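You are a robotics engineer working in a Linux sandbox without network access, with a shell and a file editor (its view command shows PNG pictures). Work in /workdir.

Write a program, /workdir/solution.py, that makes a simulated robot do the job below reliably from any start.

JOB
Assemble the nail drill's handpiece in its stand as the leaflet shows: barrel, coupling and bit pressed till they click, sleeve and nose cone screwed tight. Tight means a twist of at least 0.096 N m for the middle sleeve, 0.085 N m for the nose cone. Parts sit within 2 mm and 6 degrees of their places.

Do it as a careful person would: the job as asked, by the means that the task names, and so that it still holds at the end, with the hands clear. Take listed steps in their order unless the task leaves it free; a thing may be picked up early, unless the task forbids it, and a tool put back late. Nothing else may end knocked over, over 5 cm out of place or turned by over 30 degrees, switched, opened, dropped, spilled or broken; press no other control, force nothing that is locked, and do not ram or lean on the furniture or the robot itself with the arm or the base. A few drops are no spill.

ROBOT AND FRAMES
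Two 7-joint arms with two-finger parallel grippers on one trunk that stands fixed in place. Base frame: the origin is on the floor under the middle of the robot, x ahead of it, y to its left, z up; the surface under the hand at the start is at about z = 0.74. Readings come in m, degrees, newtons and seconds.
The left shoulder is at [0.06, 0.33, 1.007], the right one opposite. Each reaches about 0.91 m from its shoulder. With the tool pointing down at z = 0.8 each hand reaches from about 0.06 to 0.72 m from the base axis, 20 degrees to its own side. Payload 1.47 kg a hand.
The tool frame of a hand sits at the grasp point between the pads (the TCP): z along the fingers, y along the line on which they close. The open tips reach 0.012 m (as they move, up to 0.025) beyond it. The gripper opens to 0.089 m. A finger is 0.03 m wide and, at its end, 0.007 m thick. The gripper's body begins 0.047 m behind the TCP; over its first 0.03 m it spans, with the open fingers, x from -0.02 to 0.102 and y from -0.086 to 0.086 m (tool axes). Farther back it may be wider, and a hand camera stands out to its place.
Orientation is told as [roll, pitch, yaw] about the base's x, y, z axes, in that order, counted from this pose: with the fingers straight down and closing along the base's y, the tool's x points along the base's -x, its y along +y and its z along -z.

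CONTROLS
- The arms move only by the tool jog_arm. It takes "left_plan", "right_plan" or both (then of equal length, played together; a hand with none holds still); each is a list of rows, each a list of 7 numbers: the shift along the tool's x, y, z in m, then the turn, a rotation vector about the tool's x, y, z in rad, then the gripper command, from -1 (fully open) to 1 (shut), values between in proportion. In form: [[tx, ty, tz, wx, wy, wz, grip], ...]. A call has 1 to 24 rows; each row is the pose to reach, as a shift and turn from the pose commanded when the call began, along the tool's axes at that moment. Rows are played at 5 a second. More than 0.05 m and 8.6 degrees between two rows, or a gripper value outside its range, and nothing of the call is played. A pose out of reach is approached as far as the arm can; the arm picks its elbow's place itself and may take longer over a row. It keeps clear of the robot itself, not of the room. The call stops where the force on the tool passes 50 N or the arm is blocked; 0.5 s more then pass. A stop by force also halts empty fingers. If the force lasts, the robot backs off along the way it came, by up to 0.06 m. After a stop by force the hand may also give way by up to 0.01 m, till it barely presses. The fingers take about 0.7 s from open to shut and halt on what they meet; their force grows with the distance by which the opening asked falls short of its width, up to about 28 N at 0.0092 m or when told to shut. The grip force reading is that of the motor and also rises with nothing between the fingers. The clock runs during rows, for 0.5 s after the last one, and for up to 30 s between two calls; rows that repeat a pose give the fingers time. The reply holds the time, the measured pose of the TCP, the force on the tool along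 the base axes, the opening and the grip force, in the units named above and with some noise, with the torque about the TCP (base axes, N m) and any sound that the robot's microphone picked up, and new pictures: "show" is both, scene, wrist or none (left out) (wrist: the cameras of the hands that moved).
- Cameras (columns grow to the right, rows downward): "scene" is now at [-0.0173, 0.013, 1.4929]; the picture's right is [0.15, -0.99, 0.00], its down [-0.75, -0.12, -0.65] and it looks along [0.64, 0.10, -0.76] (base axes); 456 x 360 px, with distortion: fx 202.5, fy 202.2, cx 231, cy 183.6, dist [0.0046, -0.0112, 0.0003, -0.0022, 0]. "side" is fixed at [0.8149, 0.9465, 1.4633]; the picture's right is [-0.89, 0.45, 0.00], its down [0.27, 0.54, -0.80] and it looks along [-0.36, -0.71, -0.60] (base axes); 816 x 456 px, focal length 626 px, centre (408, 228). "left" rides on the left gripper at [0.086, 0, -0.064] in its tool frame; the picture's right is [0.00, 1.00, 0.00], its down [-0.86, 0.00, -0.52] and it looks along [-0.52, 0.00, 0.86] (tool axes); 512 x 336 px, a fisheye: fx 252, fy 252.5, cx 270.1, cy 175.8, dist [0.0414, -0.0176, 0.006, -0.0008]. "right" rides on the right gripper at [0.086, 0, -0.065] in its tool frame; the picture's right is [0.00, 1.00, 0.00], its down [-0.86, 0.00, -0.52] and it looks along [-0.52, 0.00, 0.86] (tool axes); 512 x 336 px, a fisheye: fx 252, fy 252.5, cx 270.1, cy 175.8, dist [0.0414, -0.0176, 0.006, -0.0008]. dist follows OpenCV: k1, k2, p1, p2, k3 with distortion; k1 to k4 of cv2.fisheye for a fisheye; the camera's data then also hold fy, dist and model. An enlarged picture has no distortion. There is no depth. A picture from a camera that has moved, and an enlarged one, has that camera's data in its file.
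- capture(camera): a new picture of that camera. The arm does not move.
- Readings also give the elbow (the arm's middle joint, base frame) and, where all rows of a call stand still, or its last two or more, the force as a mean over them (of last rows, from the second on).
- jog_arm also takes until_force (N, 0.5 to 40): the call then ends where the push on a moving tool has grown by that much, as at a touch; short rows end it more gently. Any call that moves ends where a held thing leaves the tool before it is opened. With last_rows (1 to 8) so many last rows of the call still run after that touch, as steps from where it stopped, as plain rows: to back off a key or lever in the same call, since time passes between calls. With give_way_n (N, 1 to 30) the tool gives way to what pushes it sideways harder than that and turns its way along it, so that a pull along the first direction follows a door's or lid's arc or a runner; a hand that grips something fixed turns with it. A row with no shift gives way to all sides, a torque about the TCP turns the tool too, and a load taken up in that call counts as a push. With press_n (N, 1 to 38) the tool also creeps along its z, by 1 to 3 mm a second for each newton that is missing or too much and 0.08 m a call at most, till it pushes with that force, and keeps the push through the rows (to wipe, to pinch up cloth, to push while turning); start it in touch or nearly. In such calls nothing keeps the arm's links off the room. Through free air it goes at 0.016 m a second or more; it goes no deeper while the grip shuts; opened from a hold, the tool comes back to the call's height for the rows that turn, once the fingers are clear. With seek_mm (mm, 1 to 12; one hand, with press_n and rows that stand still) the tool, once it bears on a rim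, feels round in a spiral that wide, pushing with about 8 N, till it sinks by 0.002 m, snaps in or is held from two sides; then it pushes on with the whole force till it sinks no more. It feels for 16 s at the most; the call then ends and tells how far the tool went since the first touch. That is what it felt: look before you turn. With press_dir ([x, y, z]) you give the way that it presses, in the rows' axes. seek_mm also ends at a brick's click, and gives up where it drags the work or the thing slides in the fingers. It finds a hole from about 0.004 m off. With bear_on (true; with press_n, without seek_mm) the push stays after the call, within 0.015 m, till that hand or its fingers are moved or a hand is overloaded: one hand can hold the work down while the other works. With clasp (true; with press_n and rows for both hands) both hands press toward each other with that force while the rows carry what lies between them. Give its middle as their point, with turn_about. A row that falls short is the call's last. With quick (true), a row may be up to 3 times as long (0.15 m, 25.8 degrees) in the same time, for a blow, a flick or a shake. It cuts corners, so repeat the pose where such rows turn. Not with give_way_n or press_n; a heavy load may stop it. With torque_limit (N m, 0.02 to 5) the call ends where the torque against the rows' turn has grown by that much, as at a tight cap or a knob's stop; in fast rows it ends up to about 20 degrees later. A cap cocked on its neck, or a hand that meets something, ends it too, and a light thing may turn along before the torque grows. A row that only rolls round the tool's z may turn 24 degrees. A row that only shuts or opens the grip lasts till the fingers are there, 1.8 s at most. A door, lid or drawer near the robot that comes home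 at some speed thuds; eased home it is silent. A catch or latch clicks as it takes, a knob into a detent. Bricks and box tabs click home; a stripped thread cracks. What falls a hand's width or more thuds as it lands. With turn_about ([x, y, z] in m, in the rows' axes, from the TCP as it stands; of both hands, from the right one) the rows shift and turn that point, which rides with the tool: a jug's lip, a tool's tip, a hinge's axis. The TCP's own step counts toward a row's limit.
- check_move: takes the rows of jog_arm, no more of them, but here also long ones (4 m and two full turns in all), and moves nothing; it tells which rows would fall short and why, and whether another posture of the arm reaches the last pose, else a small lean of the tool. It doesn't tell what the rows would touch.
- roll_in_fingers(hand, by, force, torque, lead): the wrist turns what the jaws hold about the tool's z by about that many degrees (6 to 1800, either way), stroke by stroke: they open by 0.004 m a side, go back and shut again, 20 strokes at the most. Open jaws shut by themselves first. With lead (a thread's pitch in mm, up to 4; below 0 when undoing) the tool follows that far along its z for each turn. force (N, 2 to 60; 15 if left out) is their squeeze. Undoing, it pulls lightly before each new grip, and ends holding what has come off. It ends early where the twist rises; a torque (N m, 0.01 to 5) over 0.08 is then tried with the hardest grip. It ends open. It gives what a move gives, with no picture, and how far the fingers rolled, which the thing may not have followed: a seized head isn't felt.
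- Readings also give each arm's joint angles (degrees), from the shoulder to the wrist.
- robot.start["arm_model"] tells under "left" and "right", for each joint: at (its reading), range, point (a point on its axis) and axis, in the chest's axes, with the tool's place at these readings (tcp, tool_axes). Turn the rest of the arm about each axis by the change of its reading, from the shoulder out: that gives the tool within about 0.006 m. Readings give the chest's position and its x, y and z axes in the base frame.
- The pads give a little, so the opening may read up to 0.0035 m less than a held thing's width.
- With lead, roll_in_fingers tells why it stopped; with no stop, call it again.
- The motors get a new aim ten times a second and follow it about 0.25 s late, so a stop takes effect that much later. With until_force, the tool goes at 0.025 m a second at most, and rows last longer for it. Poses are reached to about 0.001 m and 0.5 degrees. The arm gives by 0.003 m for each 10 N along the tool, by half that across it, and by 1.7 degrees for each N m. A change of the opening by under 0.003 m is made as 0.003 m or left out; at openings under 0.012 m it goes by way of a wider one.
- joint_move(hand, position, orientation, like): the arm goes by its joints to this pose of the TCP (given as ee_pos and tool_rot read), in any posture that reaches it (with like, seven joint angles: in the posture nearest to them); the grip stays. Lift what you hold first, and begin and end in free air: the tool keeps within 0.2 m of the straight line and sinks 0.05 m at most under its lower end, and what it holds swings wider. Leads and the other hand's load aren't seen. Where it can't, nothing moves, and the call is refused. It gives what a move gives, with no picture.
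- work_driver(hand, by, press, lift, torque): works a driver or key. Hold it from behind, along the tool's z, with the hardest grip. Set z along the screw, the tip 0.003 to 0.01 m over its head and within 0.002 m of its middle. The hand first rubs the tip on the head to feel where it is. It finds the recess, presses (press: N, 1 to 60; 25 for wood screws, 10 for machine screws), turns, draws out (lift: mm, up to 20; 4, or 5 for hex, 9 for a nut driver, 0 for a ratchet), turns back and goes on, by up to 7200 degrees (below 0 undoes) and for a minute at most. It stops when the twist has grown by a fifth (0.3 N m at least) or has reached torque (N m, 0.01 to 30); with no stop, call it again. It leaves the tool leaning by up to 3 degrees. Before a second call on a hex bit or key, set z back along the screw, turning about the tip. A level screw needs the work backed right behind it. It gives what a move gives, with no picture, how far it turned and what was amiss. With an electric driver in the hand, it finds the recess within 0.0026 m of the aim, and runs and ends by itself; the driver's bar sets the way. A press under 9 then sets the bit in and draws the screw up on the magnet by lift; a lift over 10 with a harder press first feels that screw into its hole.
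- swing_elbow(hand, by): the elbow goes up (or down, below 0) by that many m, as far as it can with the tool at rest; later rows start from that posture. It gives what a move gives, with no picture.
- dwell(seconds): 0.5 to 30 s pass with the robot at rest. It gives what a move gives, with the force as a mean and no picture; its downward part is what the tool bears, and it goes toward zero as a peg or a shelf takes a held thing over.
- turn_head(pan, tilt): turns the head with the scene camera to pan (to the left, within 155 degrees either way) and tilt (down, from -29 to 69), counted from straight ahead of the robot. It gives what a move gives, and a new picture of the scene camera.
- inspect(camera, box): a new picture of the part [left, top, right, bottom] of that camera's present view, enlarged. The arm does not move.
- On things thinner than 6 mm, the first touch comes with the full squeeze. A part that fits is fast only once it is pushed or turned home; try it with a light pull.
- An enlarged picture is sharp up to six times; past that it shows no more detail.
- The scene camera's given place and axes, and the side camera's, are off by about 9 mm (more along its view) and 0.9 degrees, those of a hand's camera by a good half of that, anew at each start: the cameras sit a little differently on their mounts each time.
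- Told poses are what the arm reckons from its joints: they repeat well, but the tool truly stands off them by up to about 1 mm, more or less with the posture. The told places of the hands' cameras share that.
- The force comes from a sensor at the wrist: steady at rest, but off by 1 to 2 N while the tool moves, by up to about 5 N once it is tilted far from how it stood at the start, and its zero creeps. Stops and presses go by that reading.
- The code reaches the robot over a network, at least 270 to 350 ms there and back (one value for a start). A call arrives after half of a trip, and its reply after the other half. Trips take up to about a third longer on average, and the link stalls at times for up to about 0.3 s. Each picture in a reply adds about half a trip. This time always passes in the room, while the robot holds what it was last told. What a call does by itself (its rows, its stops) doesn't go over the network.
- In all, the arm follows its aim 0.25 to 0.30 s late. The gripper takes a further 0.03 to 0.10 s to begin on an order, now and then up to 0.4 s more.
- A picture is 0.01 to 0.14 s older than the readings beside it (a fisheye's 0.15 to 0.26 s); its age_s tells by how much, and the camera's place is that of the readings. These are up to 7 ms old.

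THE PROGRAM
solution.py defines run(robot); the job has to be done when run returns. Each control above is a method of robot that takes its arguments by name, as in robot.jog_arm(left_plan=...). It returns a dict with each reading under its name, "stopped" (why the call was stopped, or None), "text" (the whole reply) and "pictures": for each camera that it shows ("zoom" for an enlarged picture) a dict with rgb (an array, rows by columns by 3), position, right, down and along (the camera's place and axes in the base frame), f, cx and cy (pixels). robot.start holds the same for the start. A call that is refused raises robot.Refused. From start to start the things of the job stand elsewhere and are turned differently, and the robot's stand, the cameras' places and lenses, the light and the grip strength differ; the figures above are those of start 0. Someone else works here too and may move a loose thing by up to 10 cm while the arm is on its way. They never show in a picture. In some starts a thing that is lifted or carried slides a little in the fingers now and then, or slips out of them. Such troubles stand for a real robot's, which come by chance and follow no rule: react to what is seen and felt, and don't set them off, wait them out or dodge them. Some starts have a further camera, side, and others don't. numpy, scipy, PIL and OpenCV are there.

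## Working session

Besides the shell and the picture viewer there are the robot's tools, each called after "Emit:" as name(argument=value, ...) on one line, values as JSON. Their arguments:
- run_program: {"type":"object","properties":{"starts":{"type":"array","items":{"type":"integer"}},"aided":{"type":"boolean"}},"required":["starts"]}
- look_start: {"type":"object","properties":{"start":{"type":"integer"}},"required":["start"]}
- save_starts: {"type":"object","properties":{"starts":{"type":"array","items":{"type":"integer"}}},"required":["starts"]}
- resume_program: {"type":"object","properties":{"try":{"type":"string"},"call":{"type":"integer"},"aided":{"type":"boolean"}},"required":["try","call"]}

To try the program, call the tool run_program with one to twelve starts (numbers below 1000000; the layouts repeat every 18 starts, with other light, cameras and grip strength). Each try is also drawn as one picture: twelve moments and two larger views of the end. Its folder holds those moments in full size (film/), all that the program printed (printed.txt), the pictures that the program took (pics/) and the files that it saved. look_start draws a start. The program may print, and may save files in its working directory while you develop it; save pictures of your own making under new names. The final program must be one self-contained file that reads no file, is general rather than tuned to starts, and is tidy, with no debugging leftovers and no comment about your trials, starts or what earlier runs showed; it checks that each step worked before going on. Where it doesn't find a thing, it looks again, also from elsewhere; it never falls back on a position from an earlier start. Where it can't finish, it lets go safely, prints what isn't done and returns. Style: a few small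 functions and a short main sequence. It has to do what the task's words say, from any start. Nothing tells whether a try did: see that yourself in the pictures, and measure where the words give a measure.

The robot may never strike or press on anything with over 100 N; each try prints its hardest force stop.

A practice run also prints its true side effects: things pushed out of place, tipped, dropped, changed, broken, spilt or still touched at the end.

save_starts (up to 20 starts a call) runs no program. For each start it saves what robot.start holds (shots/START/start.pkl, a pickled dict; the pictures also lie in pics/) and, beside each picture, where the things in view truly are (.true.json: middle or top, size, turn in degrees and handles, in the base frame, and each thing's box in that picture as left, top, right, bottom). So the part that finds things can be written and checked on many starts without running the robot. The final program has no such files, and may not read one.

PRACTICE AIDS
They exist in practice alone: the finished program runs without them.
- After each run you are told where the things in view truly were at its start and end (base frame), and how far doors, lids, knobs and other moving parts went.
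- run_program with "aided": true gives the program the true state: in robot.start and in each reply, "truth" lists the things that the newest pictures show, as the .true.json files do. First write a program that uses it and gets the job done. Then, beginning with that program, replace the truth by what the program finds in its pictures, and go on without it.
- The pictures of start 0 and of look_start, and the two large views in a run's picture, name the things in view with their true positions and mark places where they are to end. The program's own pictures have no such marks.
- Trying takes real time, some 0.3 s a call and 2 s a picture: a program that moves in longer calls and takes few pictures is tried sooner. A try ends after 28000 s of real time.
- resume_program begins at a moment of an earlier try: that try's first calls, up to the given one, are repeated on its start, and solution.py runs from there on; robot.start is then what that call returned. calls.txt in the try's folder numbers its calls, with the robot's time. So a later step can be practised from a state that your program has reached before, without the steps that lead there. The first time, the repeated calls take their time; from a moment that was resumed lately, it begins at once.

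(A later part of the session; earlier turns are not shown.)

```bash
cd /workdir && cat mk.sh && cat dev/10_geom.py dev/20_arm.py
```

```text
#!/bin/bash
cat "$@" > /workdir/solution.py
import contextlib
import itertools
import operator
import re

import cv2
import numpy as np
from scipy.ndimage import binary_fill_holes
from scipy.optimize import least_squares
from scipy.spatial.distance import cdist
from scipy.spatial.transform import Rotation

MM = 0.001
UP = np.array([0.0, 0.0, 1.0])
TOOL_DOWN = np.diag([-1.0, 1.0, -1.0])
RANDOM = np.random.default_rng(0)
norm, first, last = np.linalg.norm, operator.itemgetter(0), operator.itemgetter(-1)


class Trouble(Exception):
    """A step did not work out."""


class Refusal(Trouble):
    """The robot did not carry a call out."""


class Missing(Trouble):
    """A part is nowhere to be seen."""


# ---------------------------------------------------------------- geometry

def unit(v):
    return np.asarray(v, float) / norm(v, axis=-1, keepdims=True)


def heading(azimuth, elevation=0.0):
    a, e = np.radians(azimuth), np.radians(elevation)
    return np.array([np.cos(a) * np.cos(e), np.sin(a) * np.cos(e), np.sin(e)])


def azimuth_of(v):
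    return np.degrees(np.arctan2(v[1], v[0]))


def angle(a, b):
    return np.degrees(np.arccos(np.clip(unit(a) @ unit(b), -1, 1)))


def pose(place=(0, 0, 0), axes=np.eye(3)):
    matrix = np.eye(4)
    matrix[:3, :3], matrix[:3, 3] = axes, place
    return matrix


def turn(axis, degrees):
    return pose(axes=Rotation.from_rotvec(np.radians(degrees) * unit(axis)).as_matrix())


def twist(six):
    """The pose for a shift and a rotation vector."""
    return pose(six[:3], Rotation.from_rotvec(six[3:6]).as_matrix())


def along(place, axis, toward=(0.8, 0.6, 0.01)):
    """The pose at a place whose z is the axis and whose x points as nearly as it can toward a direction."""
    y = unit(np.cross(axis, toward))
    return pose(place, np.column_stack([np.cross(y, unit(axis)), y, unit(axis)]))


def inverse(matrix):
    return np.linalg.inv(matrix)


def apply(matrix, points):
    """Points moved by one pose or by each of several."""
    points = np.asarray(points, float)
    shift = matrix[..., :3, 3]
    return points @ np.swapaxes(matrix[..., :3, :3], -1, -2) + (shift[..., None, :] if points.ndim > 1 else shift)


def grid(*ranges):
    return np.array(list(itertools.product(*ranges)), float)


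def rings(section, count):
    """Points all round the z axis for each (radius, height)."""
    turns = np.linspace(0, 2 * np.pi, count, endpoint=False)
    return np.array([(r * np.cos(a), r * np.sin(a), z) for r, z in section for a in turns])


def rim(half, margin=0.0, count=12):
    """Points all round a rectangle."""
    corners = np.array([(-1, -1, 0), (1, -1, 0), (1, 1, 0), (-1, 1, 0)]) * (half + margin)
    return np.concatenate([np.linspace(a, b, count, endpoint=False) for a, b in zip(corners, np.roll(corners, -1, 0))])

# ---------------------------------------------------------------- solids and clearance

class Solid:
    """A box (three half sizes) or a cylinder (radius, half length) that the hands keep off."""

    def __init__(self, where, *half):
        self.where, self.into, self.half = where, inverse(where), half

    def distance(self, points):
        x, y, z = np.moveaxis(apply(self.into, points), -1, 0)
        spans = (np.hypot(x, y), abs(z)) if len(self.half) == 2 else (abs(x), abs(y), abs(z))
        return np.max([span - half for span, half in zip(spans, self.half)], 0)

    def corners(self, margin):
        half = np.add(self.half, margin)
        return apply(self.where, grid(*np.outer(half, [-1, 1])) if len(half) == 3 else rings([half, half * [1, -1]], 16))


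def clearance(solids, points, radii):
    """For each set of balls, its least distance from the solids."""
    least = np.full(len(points), 1.0)
    for solid in solids:
        least = np.minimum(least, (solid.distance(points) - radii).min(1))
    return least


def fingertip(opening):
    """How far the tips reach beyond the TCP: the fingers swing on 55 mm links."""
    return np.sqrt(0.055 ** 2 - (opening / 2 - 0.0089) ** 2) - 0.030


def finger_balls(opening):
    """Balls (x, y, z, radius) in the tool frame that fill the two fingers."""
    rim = [(x, 3.5) for x in (-11.3, -5.5, 0, 5.5, 11.3)] + [(x, z) for x in (-11.5, 0, 11.5) for z in (9, 15, 22, 30)]
    balls = [(x, 3.5, back, 3.5) for x, back in rim] + [(x, 9, back, 4) for x in (-4, 4) for back in (13, 20, 28)]
    balls += [(0, 13, 44, 13), (0, 29, 56, 12), (0, 38, 68, 12)]
    return np.array([(x * MM, side * (opening / 2 + y * MM), fingertip(opening) - back * MM, r * MM)
                     for x, y, back, r in balls for side in (-1, 1)])


HAND_BALLS = MM * np.array(
    [(0, y, -72, 28) for y in (-28, 0, 28)] + [(0, y, -108, 37) for y in (-17, 17)]
    + [(0, 0, z, 46) for z in (-150, -195, -240)] + [(0, y, -150, 15) for y in (-52, 52)]
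    + [(88, 0, -70, 27), (55, 0, -92, 17), (52, 0, -112, 15), (-42, 0, -90, 19), (-42, 0, -108, 19)])


def hand_solids(tool, opening):
    """What a hand hides from a camera, and the room that it takes."""
    tip = fingertip(opening)
    solids = [Solid(tool @ pose([0, 0, -0.16]), 0.035, 0.048, 0.113), Solid(tool @ pose([0.088, 0, -0.088]), 0.018, 0.018, 0.018)]
    for side in (-1, 1):
        for out, back, half in ((3.5, 19, (15, 3.5, 19)), (9.5, 27, (8, 3.5, 19)), (20, 57, (13, 20, 18))):
            solids.append(Solid(tool @ pose([0, side * (opening / 2 + out * MM), tip - back * MM]), *np.multiply(half, MM)))
    return solids


# ---------------------------------------------------------------- arms

class Chain:
    """The kinematics of one arm, for many postures at once."""

    EASY = np.radians([0, 20, 0, 95, 0, 60, 0])
    STRAIN = np.array([0.3, 0.3, 0.6, 0.6, 0.3, 0.2, 0.12])
    LEAST_BEND = np.radians(25)  # of the elbow

    def __init__(self, model, chest):
        self.zero, self.limits = np.radians(model["at"]), np.radians(model["range"])
        self.points, self.axes = apply(chest, model["point"]), unit(model["axis"]) @ chest[:3, :3].T
        self.tool = chest @ pose(model["tcp"], Rotation.from_matrix(np.transpose(model["tool_axes"])).as_matrix())

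    def forward(self, joints):
        """The tool's poses, and a point on each joint's axis with its direction."""
        link, points, axes = np.tile(np.eye(4), (len(joints), 1, 1)), [], []
        for point, axis, turned in zip(self.points, self.axes, (joints - self.zero).T):
            points.append(apply(link, point))
            axes.append(link[:, :3, :3] @ axis)
            step = np.tile(np.eye(4), (len(joints), 1, 1))
            step[:, :3, :3] = Rotation.from_rotvec(turned[:, None] * axis).as_matrix()
            step[:, :3, 3] = point - step[:, :3, :3] @ point
            link = link @ step
        return link @ self.tool, np.stack(points, 1), np.stack(axes, 1)

    def solve(self, goals, joints, steps=25):
        """Postures near the given ones that reach the goals, and whether they do."""
        low, high = self.limits[:, 0] + 0.17, self.limits[:, 1] - 0.17
        low[3] = self.LEAST_BEND
        for step in range(steps):
            tool, points, axes = self.forward(joints)
            spin = Rotation.from_matrix(goals[:, :3, :3] @ tool[:, :3, :3].transpose(0, 2, 1)).as_rotvec()
            error = np.hstack([goals[:, :3, 3] - tool[:, :3, 3], 0.3 * spin])
            rates = np.concatenate([np.cross(axes, tool[:, None, :3, 3] - points), 0.3 * axes], 2)
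            if step == 0:
                joints = joints + np.outer((spin * axes[:, 6]).sum(1), np.eye(7)[6])
                continue
            change = (rates @ np.linalg.solve(rates.transpose(0, 2, 1) @ rates + 3e-4 * np.eye(6), error[..., None]))[..., 0]
            joints = joints + change / np.maximum(1, 2.5 * abs(change).max(1, keepdims=True))
            joints[:, 6] = (joints[:, 6] + np.pi) % (2 * np.pi) - np.pi
            joints[:, :6] = np.clip(joints[:, :6], low[:6], high[:6])
        return joints, (norm(error, axis=1) < 0.5 * MM) & (abs(joints[:, 6]) < high[6])

    def balls(self, joints):
        """Middles and radii of balls that fill the wrist and the forearm."""
        tool, points, axes = self.forward(joints)
        wrist, elbow = points[:, 5], points[:, 3]
        forearm = axes[:, 4] * ((elbow - wrist) * axes[:, 4]).sum(1, keepdims=True)
        middles = [wrist + share * forearm for share in (0, 0.2, 0.4, 0.6, 0.8)] + [(wrist + points[:, 6]) / 2, elbow]
        return np.stack(middles, 1), np.array([0.068, 0.068, 0.06, 0.055, 0.055, 0.055, 0.075])

    def postures(self, goals, solids):
        """The easiest posture for each goal and its strain, which is infinite where there is none."""
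        reach = goals[:, :3, 3] - 0.25 * goals[:, :3, 2] - self.points[0]
        seeds = np.radians([[0, 20, 0, 95, 0, 60, 0], [-25, 25, 25, 95, 90, 50, 0], [25, 25, -25, 95, -90, 50, 0],
                            [25, 25, -25, 95, 90, 50, 0], [-25, 25, 25, 95, -90, 50, 0]])
        joints = np.tile(seeds, (len(goals), 1))
        joints[:, 0] += np.repeat(np.arctan2(reach[:, 1], reach[:, 0]) * self.axes[0, 2], len(seeds))
        joints, reached = self.solve(np.repeat(goals, len(seeds), 0), joints)
        middles, radii = self.balls(joints)
        droop = np.maximum(0, 1.05 - middles[:, -1, 2])
        strain = (joints - self.EASY) ** 2 @ self.STRAIN + 8 * np.maximum(0, 0.75 - joints[:, 3]) + 30 * droop
        strain[~reached | (clearance(solids, middles, radii) < 0.02) | (droop > 0.1)] = np.inf
        best = np.arange(len(goals)) * len(seeds) + strain.reshape(len(goals), -1).argmin(1)
        return joints[best], strain[best]


class Rig:
    """The robot with its latest readings."""

    def __init__(self, robot):
        self.robot, self.readings, self.clicks = robot, dict(robot.start), 0
        self.left, self.right = Arm(self, "left", 1), Arm(self, "right", -1)
        self.left.other, self.right.other = self.right, self.left
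        self.arms = [self.left, self.right]

    def call(self, control, **arguments):
        try:
            reply = getattr(self.robot, control)(**arguments)
        except self.robot.Refused as refusal:
            raise Refusal(f"{control} was refused: {refusal}") from refusal
        self.readings.update(reply)
        self.clicks += bool(re.search("heard.*(snap|click)", reply["text"]))
        if any(arm.held is not None and arm.opening < 1.2 * MM for arm in self.arms):
            raise Trouble("a part slipped out of the fingers")
        return reply


class Arm:
    OPEN = 0.0888
    CAMERA = pose([0.086, 0, -0.0645], np.transpose([[0, 1, 0], [-0.8565, 0, -0.5161], [-0.5161, 0, 0.8565]]))

    def __init__(self, rig, name, side):
        start = rig.readings
        self.rig, self.name, self.side, self.other = rig, name, side, None
        self.chain = Chain(start["arm_model"][name], pose(start["chest position"], np.transpose(start["chest axes"])))
        self.lens = start["pictures"][name]
        self.mount_error, self.white = np.eye(4), np.ones(3)
        self.asked, self.rest = self.OPEN, pose([0.33, side * 0.42, 1.0], TOOL_DOWN)
        self.held, self.load, self.source = None, np.zeros((0, 4)), None

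    def reading(self, key):
        return np.array(self.rig.readings[f"{self.name}_{key}"], float)

    @property
    def tool(self):
        axes = Rotation.from_euler("xyz", self.reading("tool_rot"), degrees=True).as_matrix() @ TOOL_DOWN
        return pose(self.reading("ee_pos"), axes)

    @property
    def joints(self):
        return np.radians(self.reading("joint angles"))

    @property
    def opening(self):
        return float(self.reading("width"))

    def solids(self):
        middles, radii = self.chain.balls(self.joints[None])
        return hand_solids(self.tool, self.opening) + [Solid(pose(m), r, r) for m, r in zip(middles[0], radii)]

    def room(self, tools, solids):
        """How far the hand, with what it holds, stays from the solids at each of the tool poses."""
        balls = np.vstack([finger_balls(self.opening), HAND_BALLS, self.load])
        return clearance(solids, apply(tools, balls[:, :3]), balls[:, 3])

    def jog(self, *goals, opening=None, pace=0.035, hold=0, **options):
        """Moves the tool in straight lines through the goals; hold repeats the last one."""
        self.asked = self.asked if opening is None else opening
        grip = float(np.clip(1 - 2 * self.asked / self.OPEN, -1, 1))
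        path = [self.tool]
        for goal in goals or path[:1]:
            way = inverse(path[-1]) @ goal
            whole = np.r_[way[:3, 3], Rotation.from_matrix(way[:3, :3]).as_rotvec()]
            count = int(max(1, np.ceil(norm(whole[:3]) / pace), np.ceil(norm(whole[3:]) / 0.12)))
            path += [path[-1] @ twist(whole * step / count) for step in range(1, count + 1)]
        path += path[-1:] * hold
        for done in range(1, len(path), 24):
            ways = inverse(self.tool) @ np.array(path[done:done + 24])
            rows = np.column_stack([ways[:, :3, 3], Rotation.from_matrix(ways[:, :3, :3]).as_rotvec(), [grip] * len(ways)])
            reply = self.rig.call("jog_arm", **{f"{self.name}_plan": rows.tolist()}, **options)
            if reply["stopped"]:
                break
        return reply

    def shifted(self, shift):
        return pose(shift) @ self.tool

    def swing(self, joints):
        """Goes to a posture along the straight line between the joint angles, in shorter steps where one is refused."""
        stride, steps = 0.9, np.inf
        while steps > 1:
            steps = max(1, np.ceil((abs(joints - self.joints) * [1, 1, 1, 1, 0.7, 0.7, 0.2]).max() / stride))
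            before, posture = self.joints, self.joints + (joints - self.joints) / steps
            tool = self.chain.forward(posture[None])[0][0]
            orientation = Rotation.from_matrix(tool[:3, :3] @ TOOL_DOWN).as_euler("xyz", degrees=True)
            try:
                self.rig.call("joint_move", hand=self.name, position=tool[:3, 3].tolist(),
                              orientation=orientation.tolist(), like=np.degrees(posture).tolist())
            except Refusal:
                stride, steps = stride / 2, np.inf
                if stride > 0.1:
                    continue
            if steps > 1 and norm(joints - self.joints) > norm(joints - before) - 0.02:
                raise Trouble(f"the {self.name} arm does not get on")

    def travel(self, goal, joints, solids):
        """Goes to a pose in free air, lifting and drawing back as far as the way needs; tells whether there was a way."""
        ends = np.array([self.tool, goal])
        for up, back in ((0, 0), (0.04, 0), (0.09, 0.02), (0.04, 0.05), (0.15, 0.06), (0.09, 0.1), (0.22, 0.1), (0.15, 0.17), (0.26, 0.25)):
            raised = ends.copy()
            raised[:, 2, 3] = np.maximum(ends[:, 2, 3], ends[:, 2, 3].min() + up)
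            raised[:, 0, 3] -= np.clip(ends[:, 0, 3] - 0.4, 0, back)
            postures, reached = self.chain.solve(raised, np.array([self.joints, joints]))
            path = np.linspace(*postures, 30)
            rises = np.concatenate([np.linspace(end, top, 8) for end, top in zip(ends, raised)])
            if (reached.all() and self.room(self.chain.forward(path)[0], solids).min() > 0.02
                    and clearance(solids, *self.chain.balls(path)).min() > 0.015
                    and self.room(rises, solids).min() > min(0.008, self.room(ends, solids).min() - MM)):
                break
        else:
            return False
        if norm(raised[0] - ends[0]) > MM:
            self.jog(raised[0])
        self.swing(postures[1])
        if norm(raised[1] - ends[1]) > MM:
            self.jog(goal)
        return True

    def withdraw(self, solids):
        """Takes a hand that is close to something a little way toward more room."""
        if self.room(self.tool[None], solids)[0] < 0.07:
            ways = [np.linspace(self.tool, self.shifted(0.04 * unit(way)), 9)[1:] for way in grid(*[(-1, 0, 1)] * 3) if way.any()]
            self.jog(max(ways, key=lambda way: self.room(way, solids).min() + self.room(way, solids).mean())[-1], pace=0.01)

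    def reach(self, goals, solids, costs=0.0, room=0.025):
        """Goes to the easiest of several poses, by way of the resting place if need be, and tells which one it was."""
        goals, solids = np.array(goals), solids + self.other.solids()
        joints, strain = self.chain.postures(goals, solids)
        strain = strain + costs + 0.1 * abs(joints - self.joints).max(1)
        strain[self.room(goals, solids) < room] = np.inf
        easiest = np.argsort(strain)[:min(8, np.isfinite(strain).sum())]
        for detour in (False, True, True) if len(easiest) else ():
            if detour:
                self.withdraw(solids)
                self.travel(self.rest, self.chain.postures(self.rest[None], solids)[0][0], solids)
            for best in easiest:
                if self.travel(goals[best], joints[best], solids):
                    return best
        raise Trouble(f"the {self.name} hand cannot get there")

    def looks(self, target, direction, distance, rolls=range(0, 360, 45)):
        """Tool poses from which the camera, standing off in a direction, sees the target clear of the fingers."""
        camera = along(target + distance * direction, -direction, -UP) @ turn(UP, -90)
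        return [camera @ turn(UP, roll) @ turn([1, 0, 0], -8) @ inverse(self.CAMERA) for roll in rolls]

    def sees(self, target):
        """Whether the camera looks at a point from nearby and from the side."""
        camera = self.tool @ self.CAMERA
        sight = target - camera[:3, 3]
        return norm(sight) < 0.26 and angle(sight, camera[:3, 2]) < 25 and abs(unit(sight)[2]) < 0.45

    def picture(self, target, size):
        """An enlarged picture, some size across, of a point."""
        x, y, z = apply(inverse(self.tool @ self.mount_error @ self.CAMERA), target)
        off = np.arctan2(np.hypot(x, y), z)
        off *= 1 + np.polyval([*self.lens["dist"][::-1], 0], off ** 2)
        middle = [self.lens["cx"], self.lens["cy"]] + self.lens["f"] * off * unit([x, y])
        half = np.clip(self.lens["f"] * np.arctan(size / 2 / norm([x, y, z])), 43, 165)
        middle = np.clip(middle, half, np.subtract(self.lens["rgb"].shape[1::-1], half))
        box = np.r_[middle - half, middle + half].round().astype(int).tolist()
        shot = self.rig.call("inspect", camera=self.name, box=box)["pictures"]["zoom"]
        return View(shot, self.tool @ self.mount_error @ inverse(self.tool), self.white)
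```

```bash
cd /workdir && cat dev/30_vision.py dev/40_parts.py
```

```text
# ---------------------------------------------------------------- pictures

class View:
    """An undistorted picture, the pose of the camera that took it, and the colour in which that sees white.
    Edges in the ignored pixels are no evidence of anything."""

    def __init__(self, shot, correction=np.eye(4), white=1.0):
        axes = Rotation.from_matrix(np.column_stack([shot["right"], shot["down"], shot["along"]])).as_matrix()
        self.camera = correction @ pose(shot["position"], axes)
        self.rgb, self.white = np.asarray(shot["rgb"], np.float32), white
        self.focal, self.centre = shot["f"], np.array([shot["cx"], shot["cy"]]) - 0.5
        self.ignored, self.blurred = np.zeros(self.rgb.shape[:2], bool), {}

    @property
    def eye(self):
        return self.camera[:3, 3]

    def pixels(self, points):
        local = apply(inverse(self.camera), points)
        return self.centre + self.focal * local[..., :2] / np.maximum(local[..., 2:], 1e-6)

    def ground(self, height):
        """For each pixel, where its ray meets a level plane."""
        rows, columns = np.indices(self.rgb.shape[:2])
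        rays = np.dstack([columns - self.centre[0], rows - self.centre[1], np.full(rows.shape, self.focal)])
        rays = rays @ self.camera[:3, :3].T
        return self.eye + rays * (height - self.eye[2]) / np.minimum(rays[..., 2:], -1e-3)

    def colours(self, points):
        return sample(self.rgb, self.pixels(points)[None])[0]

    def cover(self, solids, margin):
        """The pixels that solids take up, with a margin round them."""
        mask = np.zeros(self.rgb.shape[:2], np.uint8)
        for solid in solids:
            corners = solid.corners(margin)
            corners = corners[(corners - self.eye) @ self.camera[:3, 2] > 0.02]
            if len(corners):
                cv2.fillConvexPoly(mask, cv2.convexHull(self.pixels(corners).round().astype(np.int32)), 1)
        return mask > 0

    def edges(self, level):
        """The vectors of the crisp edges, not those of shadows, cut to lengths of about 1 and blurred by 2 ** level pixels."""
        if not self.blurred:
            vectors = edge_vectors(self.rgb)
            power = norm(vectors, axis=2) + 1e-6
            crisp = 1.45 * np.maximum(0, power - cv2.GaussianBlur(power, (0, 0), 3)) / (power + 0.3 + 3 * np.median(power))
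            self.blurred[0] = vectors * (crisp * ~self.ignored / power)[..., None]
        if level not in self.blurred:
            self.blurred[level] = cv2.GaussianBlur(self.blurred[0], (0, 0), 0.6 * 2 ** level) * 2 ** (level - 1)
        return self.blurred[level]


def edge_vectors(rgb):
    """Each pixel's edge as a vector at twice its normal's angle, so that dark to light counts like light to dark."""
    image = cv2.GaussianBlur(np.sqrt(rgb + 6), (0, 0), 0.9)
    dx, dy = cv2.Sobel(image, -1, 1, 0), cv2.Sobel(image, -1, 0, 1)
    return np.dstack([(dx * dx - dy * dy).sum(2), (2 * dx * dy).sum(2)])


def sample(image, pixels):
    """The image's values at a table of pixels; zero outside."""
    return cv2.remap(image, np.clip(pixels, -9, 9000).astype(np.float32), None, cv2.INTER_LINEAR)


class Shape:
    """A body of revolution about z: its section as a closed row of (radius, height) in mm."""

    def __init__(self, *section):
        self.section = np.array(section, float) * MM
        self.radius, self.length = self.section.max(0)
        self.inside = np.zeros((int(self.length * 1e4) + 3, int(self.radius * 1e4) + 3), np.uint8)
        cv2.fillPoly(self.inside, [np.round(self.section * 1e4 + [0, 1]).astype(np.int32)], 255)
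        self.inside = cv2.erode(self.inside, np.ones((3, 3)))

    def middle(self, where):
        return apply(where, [0, 0, self.length / 2])

    def visible(self, points, where, eye, blinds):
        """Which of its own points neither the body nor the blinds hide from an eye."""
        sight = points[:, None] + unit(apply(inverse(where), eye) - points)[:, None] * np.geomspace(0.3 * MM, 0.1, 30)[:, None]
        hidden = sample(self.inside, np.dstack([norm(sight[..., :2], axis=2) * 1e4, sight[..., 2] * 1e4 + 1])).any(1)
        return ~hidden & (clearance(blinds, apply(where, sight[:, 10:]), 0) > 0)

    def outline(self, where, eye, blinds=(), count=300):
        """Points on the rims and flanks that an eye sees, and the directions of these lines."""
        local = apply(inverse(where), eye)
        facing, starts, ends = np.arctan2(local[1], local[0]), self.section, np.roll(self.section, -1, 0)
        spacing = (np.pi * starts[:, 0].sum() + 2 * self.length) / count
        marks = []
        for (r0, z0), (r1, z1) in zip(starts, ends):
            marks += [(r0, z0, a, 0, 0, 1) for a in np.linspace(0, 2 * np.pi, int(2 * np.pi * r0 / spacing), endpoint=False)]
            limb = (r0 + (r1 - r0) * (local[2] - z0) / (z1 - z0)) / np.hypot(*local[:2]) if z1 > z0 else 2
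            if abs(limb) < 1:
                marks += [(r0 + t * (r1 - r0), z0 + t * (z1 - z0), facing + side * np.arccos(limb), r1 - r0, z1 - z0, 0)
                          for t in np.arange(0.25 * spacing, z1 - z0, 0.5 * spacing) / (z1 - z0) for side in (-1, 1)]
        r, z, a, outward, upward, around = np.array(marks).T
        points = np.column_stack([r * np.cos(a), r * np.sin(a), z])
        lines = np.column_stack([outward * np.cos(a) - around * np.sin(a), outward * np.sin(a) + around * np.cos(a), upward])
        seen = self.visible(points, where, eye, blinds)
        return apply(where, points[seen]), unit(lines[seen]) @ where[:3, :3].T


class Match:
    """How well lines in space lie on the edges of a view, for many small motions of them. Points that crowd count less."""

    def __init__(self, view, points, lines, middle):
        within = ((view.pixels(points) > 0) & (view.pixels(points) < view.ignored.shape[::-1])).all(1)
        points, lines = points[within], lines[within]
        self.view, self.at = view, view.pixels(points)
        weights = 1 / np.maximum(0, 1 - cdist(self.at, self.at) / 6).sum(1)
        self.count = weights @ (1 - 0.5 * view.ignored[tuple(self.at.T[::-1].astype(int))])
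        dx, dy = unit(view.pixels(points + 1e-4 * lines) - self.at + 1e-9).T
        self.normals = (weights * [dy * dy - dx * dx, -2 * dx * dy]).T.astype(np.float32)
        motions = [np.broadcast_to(e, points.shape) for e in np.eye(3)] + [np.cross(e, points - middle) for e in np.eye(3)]
        self.rates = np.array([(view.pixels(points + 1e-5 * m) - self.at).ravel() / 1e-5 for m in motions])

    def sums(self, motions, vagueness=np.zeros((1, 6))):
        """The summed fit for each motion, on edges blurred to suit motions as large as the vague ones."""
        if not self.count:
            return np.zeros(len(motions))
        level = int(np.clip(np.log2(1e-3 + 0.35 * np.sqrt(np.mean((vagueness @ self.rates) ** 2))) + 0.5, 0, 4))
        pixels = self.at + (motions @ self.rates).reshape(len(motions), -1, 2)
        return sample(self.view.edges(level), pixels).reshape(len(motions), -1) @ self.normals.ravel()


def align(outline, where, middle, views, spread, apparent=np.inf, rounds=12, tries=400):
    """Moves a pose, by about the rows of spread (shift and turn about the middle) but in the pictures by no more than
    about the apparent distance, till its outline lies on their edges. Gives it with the share of the outline found."""
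    spread = np.array(spread, float)
    found, scatter = np.zeros(len(spread)), None
    for _ in range(3):
        base, moved = found, pose(middle) @ twist(found @ spread) @ pose(-middle) @ where
        matches = [Match(view, *outline(moved, view.eye), middle + found @ spread[:, :3]) for view in views]
        count = max(20, sum(match.count for match in matches))
        if scatter is None:
            effects = np.hstack([spread @ m.rates * norm(middle - m.view.eye) / m.view.focal / apparent for m in matches])
            scatter = inverse(np.eye(len(spread)) + effects @ effects.T / count)
        for _ in range(rounds // 3):
            guesses = RANDOM.multivariate_normal(found, scatter, tries)
            scores = sum(match.sums((guesses - base) @ spread, (guesses[:30] - found) @ spread) for match in matches) / count
            elite = guesses[np.argsort(0.002 * (guesses ** 2).sum(1) - scores)[:tries // 16]]
            scatter = 0.8 * np.cov(elite.T) + 0.2 * np.outer(*[elite.mean(0) - found] * 2) + 0.06 * scatter
            found = elite.mean(0)
    score = sum(match.sums((found - base)[None] @ spread)[0] for match in matches) / count
    return pose(middle) @ twist(found @ spread) @ pose(-middle) @ where, float(score)


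def fit(shape, where, views, shift, tilt=0.0, rise=None, blinds=(), **effort):
    """Aligns a shape that may be off by a shift (a rise, if that differs) and a tilt in degrees."""
    spread = [[shift, 0, 0, 0, 0, 0], [0, shift, 0, 0, 0, 0], [0, 0, shift if rise is None else rise, 0, 0, 0]]
    spread += [[0, 0, 0, *np.radians(tilt) * axis] for axis in where[:3, :2].T if tilt]
    return align(lambda at, eye: shape.outline(at, eye, blinds), where, shape.middle(where), views, spread, **effort)


def fit_lines(loops, where, views, shift, yaw):
    """Aligns closed rows of points that may be off by a level shift and by a turn in degrees about the upright."""
    points = np.concatenate([(loop + np.roll(loop, -1, 0)) / 2 for loop in loops])
    lines = np.concatenate([unit(loop - np.roll(loop, -1, 0)) for loop in loops])
    spread = np.diag([shift, shift, 0, 0, 0, np.radians(yaw)])[[0, 1, 5]]
    return align(lambda at, _: (apply(at, points), lines @ at[:3, :3].T), where, where[:3, 3], views, spread, rounds=18)

# ---------------------------------------------------------------- the kit

class Part(Shape):
    """A part of the handpiece, in mm: grip is the stretch that the pads may take, and marks are colours, each with the
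    stretch of the section that shows it. Its foot is in its host once it is lower than entry, and home at seat, both
    counted from the stand's foot; the fingers may leave it the slack above that. If it comes to rest between the
    inverted heights without a click, it is upside down. A snug part has to be pushed, tight is the twist that a thread
    needs, and clear is the least share of the outline that pictures show."""

    def __init__(self, name, section, grip=(0, 0), marks=(), host=None, entry=0, seat=0, slack=0, inverted=(0, 0),
                 snug=False, clicks=False, tight=0, clear=0.27):
        super().__init__(*section)
        self.name, self.marks, self.host, self.clear = name, marks, host, clear
        self.snug, self.clicks, self.tight = snug or clicks, clicks, tight
        self.grip, self.inverted = np.multiply([grip, inverted], MM)
        self.entry, self.seat, self.slack = entry * MM, seat * MM, slack * MM
        self.bands = []
        for (r0, z0), (r1, z1) in zip(self.section, self.section[1:]):
            if z1 > z0 and self.bands and abs(max(r0, r1) - self.bands[-1][0]) < 0.9 * MM:
                self.bands[-1] = (max(r0, r1, self.bands[-1][0]), self.bands[-1][1], z1)
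            elif z1 > z0:
                self.bands.append((max(r0, r1), z0, z1))
        self.width = 2 * max((r for r, z0, z1 in self.bands if z0 < self.grip[1] and z1 > self.grip[0]), default=0)

    def solids(self, where):
        return [Solid(where @ pose([0, 0, (z0 + z1) / 2]), r, (z1 - z0) / 2) for r, z0, z1 in self.bands]

    def likeness(self, where, views, blinds):
        """Whether the views show the part's colours where they belong: a factor from 0.4 to 1 for each of them."""
        product = 1.0
        for colour, *ends in self.marks:
            points, hits = rings(MM * np.linspace(*ends, 5), 24), []
            for view in views:
                rgb = view.colours(apply(where, points))[self.visible(points, where, view.eye, blinds)] + 5
                hits += list(COLOURS[colour](*(rgb / view.white).T / np.median(view.rgb[::8, ::8, 1])))
            product *= 0.4 + 0.6 * min(1.0, (sum(hits) + 2) / (0.5 * len(hits) + 3))
        return product


COLOURS = {"red": lambda r, g, b: (r > 1.3 * g) & (b > 0.8 * g), "blue": lambda r, g, b: b > 1.6 * r,
           "yellow": lambda r, g, b: (g > 1.85 * b) & (r > 0.9 * g) & ((r < 1.27 * g) | (g > 3.2 * b)),
           "brass": lambda r, g, b: (g > 1.6 * b) & (r > 1.13 * g), "black": lambda r, g, b: r + g + b < 1.3,
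           "chrome": lambda r, g, b: (b < 1.5 * r) & (r + g + b > 1.0)}

STAND = Part("stand", [(0, 0), (55, 0), (55, 12), (52, 15), (26, 15), (21, 18.2), (21, 39), (21, 42), (20, 43), (14.9, 43),
                       (13.4, 41.5), (13.4, 39), (13.4, 15), (0, 15)])
BARREL = Part("barrel", [(0, 0), (11.5, 0), (13, 1.5), (13, 8), (13, 32), (13, 34), (13, 36), (13, 38), (13, 40), (13, 42),
                         (13, 44), (13, 46), (13, 52), (11.6, 52), (11.6, 59), (11, 60), (10.4, 60), (9.8, 59.3), (9.8, 12), (0, 12)],
              grip=(2, 52), marks=[("red", (13, 10), (13, 50))], host=STAND, entry=37, seat=15, slack=3, clicks=True)
MOTOR = Part("motor", [(0, 0), (9, 0), (9.5, 0.6), (9.5, 6.4), (9.5, 17.7), (9.5, 43.8), (9.5, 59.1), (8.6, 60), (1.5, 60),
                       (1.5, 68.2), (0.8, 69), (0, 69)],
             grip=(1, 59), marks=[("blue", (9.5, 19), (9.5, 42)), ("black", (9.5, 1), (9.5, 5.5))],
             host=BARREL, entry=55, seat=27, slack=2, inverted=(32, 39))
COUPLING = Part("coupling", [(3, 0), (5.5, 0), (6, 0.5), (6, 17.5), (5.5, 18), (4.4, 18), (3.4, 17), (3.4, 9), (2, 9), (2, 1.1)],
                grip=(0.5, 17.5), marks=[("yellow", (6, 2), (6, 16))],
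                host=MOTOR, entry=93, seat=87, slack=2, inverted=(0, 90.6), clicks=True)
SLEEVE = Part("middle sleeve", [(12.2, 0), (13.5, 0), (13.5, 38), (12.5, 40), (9.8, 40), (9.8, 58.4), (9.8, 65.1), (9, 66),
                                (7.4, 66), (7.4, 63), (5, 63), (5, 40), (11.8, 30)],
              grip=(1, 38), marks=[("red", (13.5, 2), (13.5, 36))], host=BARREL, entry=73.2, seat=67, slack=4, tight=0.096)
BEARING = Part("bearing", [(3.8, 0), (6.5, 0), (7, 0.4), (7, 7.4), (6.5, 8), (6, 8), (4.4, 8), (3.8, 8), (3.3, 7.4), (3.3, 0.4)],
               grip=(0.4, 7.4), marks=[("red", (4.8, 8), (5.6, 8))], host=SLEEVE, entry=131.7, seat=130, slack=1, snug=True)
SPINDLE = Part("spindle", [(0, 0), (2.2, 0), (3, 0.8), (3, 38), (5.5, 38), (5.5, 54.8), (4.5, 56), (2.5, 56), (1.5, 55),
                           (1.5, 42), (0, 42)],
               grip=(38, 55), marks=[("brass", (5.5, 40), (5.5, 54))], host=SLEEVE, entry=104, seat=100)
RING = Part("lock ring", [(10.8, 0), (12, 0), (12.5, 0.6), (12.5, 17.4), (12, 18), (10.8, 18), (10.2, 17.4), (10.2, 0.6)],
            grip=(0.6, 17.4), marks=[("black", (12.5, 2), (12.5, 16))], host=SLEEVE, entry=118, seat=107, slack=2)
CONE = Part("nose cone", [(10.7, 0), (12, 0), (12.5, 0.6), (12.5, 14), (7.6, 29), (5.9, 29), (5.9, 13.3), (7.4, 13.3),
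                          (7.4, 8.4), (10.1, 8.4), (10.1, 0.6)],
            grip=(0.6, 14), marks=[("chrome", (12.2, 15), (8, 27.5))], host=SPINDLE, entry=131.2, seat=125, slack=4, tight=0.085, clear=0.205)
BIT = Part("bit", [(0, 0), (0.7, 0), (1.2, 0.6), (1.2, 21), (1.65, 21), (1.65, 23.7), (2.2, 24.2), (3.2, 25.2), (3.2, 38.4),
                   (2.4, 40), (0, 40)],
           grip=(25, 38.5), marks=[("brass", (3.2, 26), (3.2, 38))], host=CONE, entry=151, seat=142, clicks=True, clear=0.23)
LEAFLET_ORDER = [BARREL, MOTOR, COUPLING, SLEEVE, BEARING, SPINDLE, RING, CONE, BIT]
PITCH = 1.0  # of both threads, in mm
TOLERANCE = 1.6 * MM  # by which a part that is home may seem off its seat

# The lesson board's half sizes, and its holders as x, y from its middle, radius and height in mm.
BOARD = np.array([0.1, 0.28, 0.0045])
BOARD_TINT = np.array([0.93, 1.0, 1.12])
HOLDERS = {MOTOR: (50, 235, 14.2, 12), COUPLING: (50, 165, 1.4, 7), SLEEVE: (50, 100, 18.2, 7), BARREL: (-35, 165, 17.5, 8),
           BEARING: (50, -100, 4.7, 7), SPINDLE: (50, -165, 7.7, 22), RING: (50, -235, 8.5, 5.5), CONE: (-35, -130, 8.5, 5.5),
           BIT: (-35, -200, 5.7, 13)}
STAND_FOOT = 3 * MM
HOLDER_LINES = [MM * (rings([(radius, height)], int(4 * radius)) + [x, y, 0]) for x, y, radius, height in HOLDERS.values()]
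BOARD_LINES = HOLDER_LINES + [rim(BOARD, -inset * MM, 40) for inset in (0.2, 2.1, 5.4, 7.2)]
# The leaflet's half sizes, and how it leans back from the middle of its lower edge.
LEAFLET = np.array([0.15, 0.21, 0])
LEAFLET_LEAN = turn([0, 1, 0], -62) @ pose([LEAFLET[0], 0, 0])
LEAFLET_LINES = [apply(LEAFLET_LEAN, rim(LEAFLET, 0, 100))]


class Bench:
    """What has been seen on the table. The board's pose is that of its top, the leaflet's that of its lower edge.
    Loose parts have a pose, fitted ones a height over the stand's foot, and lost ones the place where they last were.
    Shunned are the tool poses from which the part now wanted could not be taken."""

    def __init__(self):
        self.table, self.stand, self.board, self.leaflet = 0.74, None, None, None
        self.clutter, self.loose, self.fitted, self.lost, self.shunned = [], {}, {STAND: 0.0}, {}, []

    def layer(self, height):
        return Solid(pose([0.8, 0, self.table + height - 0.1]), 0.6, 1.0, 0.1)

    def surfaces(self):
        """What a part can lie on: the table, the board and the stand's base."""
        return [self.layer(0), Solid(self.board @ pose([0, 0, -BOARD[2]]), *BOARD), STAND.solids(self.stand)[0]]

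    def holder(self, part):
        return apply(self.board, MM * np.r_[HOLDERS[part][:2], 0])

    def holders(self):
        return [Solid(pose(self.holder(part) + height * MM / 2 * UP), radius * MM, height * MM / 2)
                for part, (_, _, radius, height) in HOLDERS.items()]

    def on_axis(self, height):
        return self.stand[:3, 3] + height * UP

    def stack(self, without=None):
        """The stand's neck and what is fitted."""
        return [solid for part, height in self.fitted.items() if part is not without
                for solid in part.solids(pose(self.on_axis(height)))[part is STAND:]]

    def parts(self, without=None):
        return [solid for part, where in self.loose.items() if part is not without for solid in part.solids(where)]

    def things(self, without=None):
        leaflet = Solid(self.leaflet @ LEAFLET_LEAN @ pose([0, 0, -0.03]), *LEAFLET[:2], 0.03)
        return [leaflet] + self.holders() + self.clutter + self.stack(without) + self.parts(without)

    def solids(self, without=None):
        return [self.layer(0.15)] if self.board is None else self.surfaces() + self.things(without)

    def floor(self, place):
        """The point of the surfaces that is under a place."""
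        tops = [solid.where[2, 3] + solid.half[-1] for solid in self.surfaces() if solid.distance(np.r_[place[:2], solid.where[2, 3]]) < 0]
        return np.r_[place[:2], max(tops, default=self.table)]

    def top(self):
        return max(height + part.length for part, height in self.fitted.items())

    def drop(self, part):
        """How far a part has to come down from where it is lined up over the stack."""
        return self.top() + 0.014 - part.seat

    def lose(self, part, place):
        self.loose.pop(part, None)
        self.fitted.pop(part, None)
        self.lost[part] = self.floor(place) + 0.015 * UP
```

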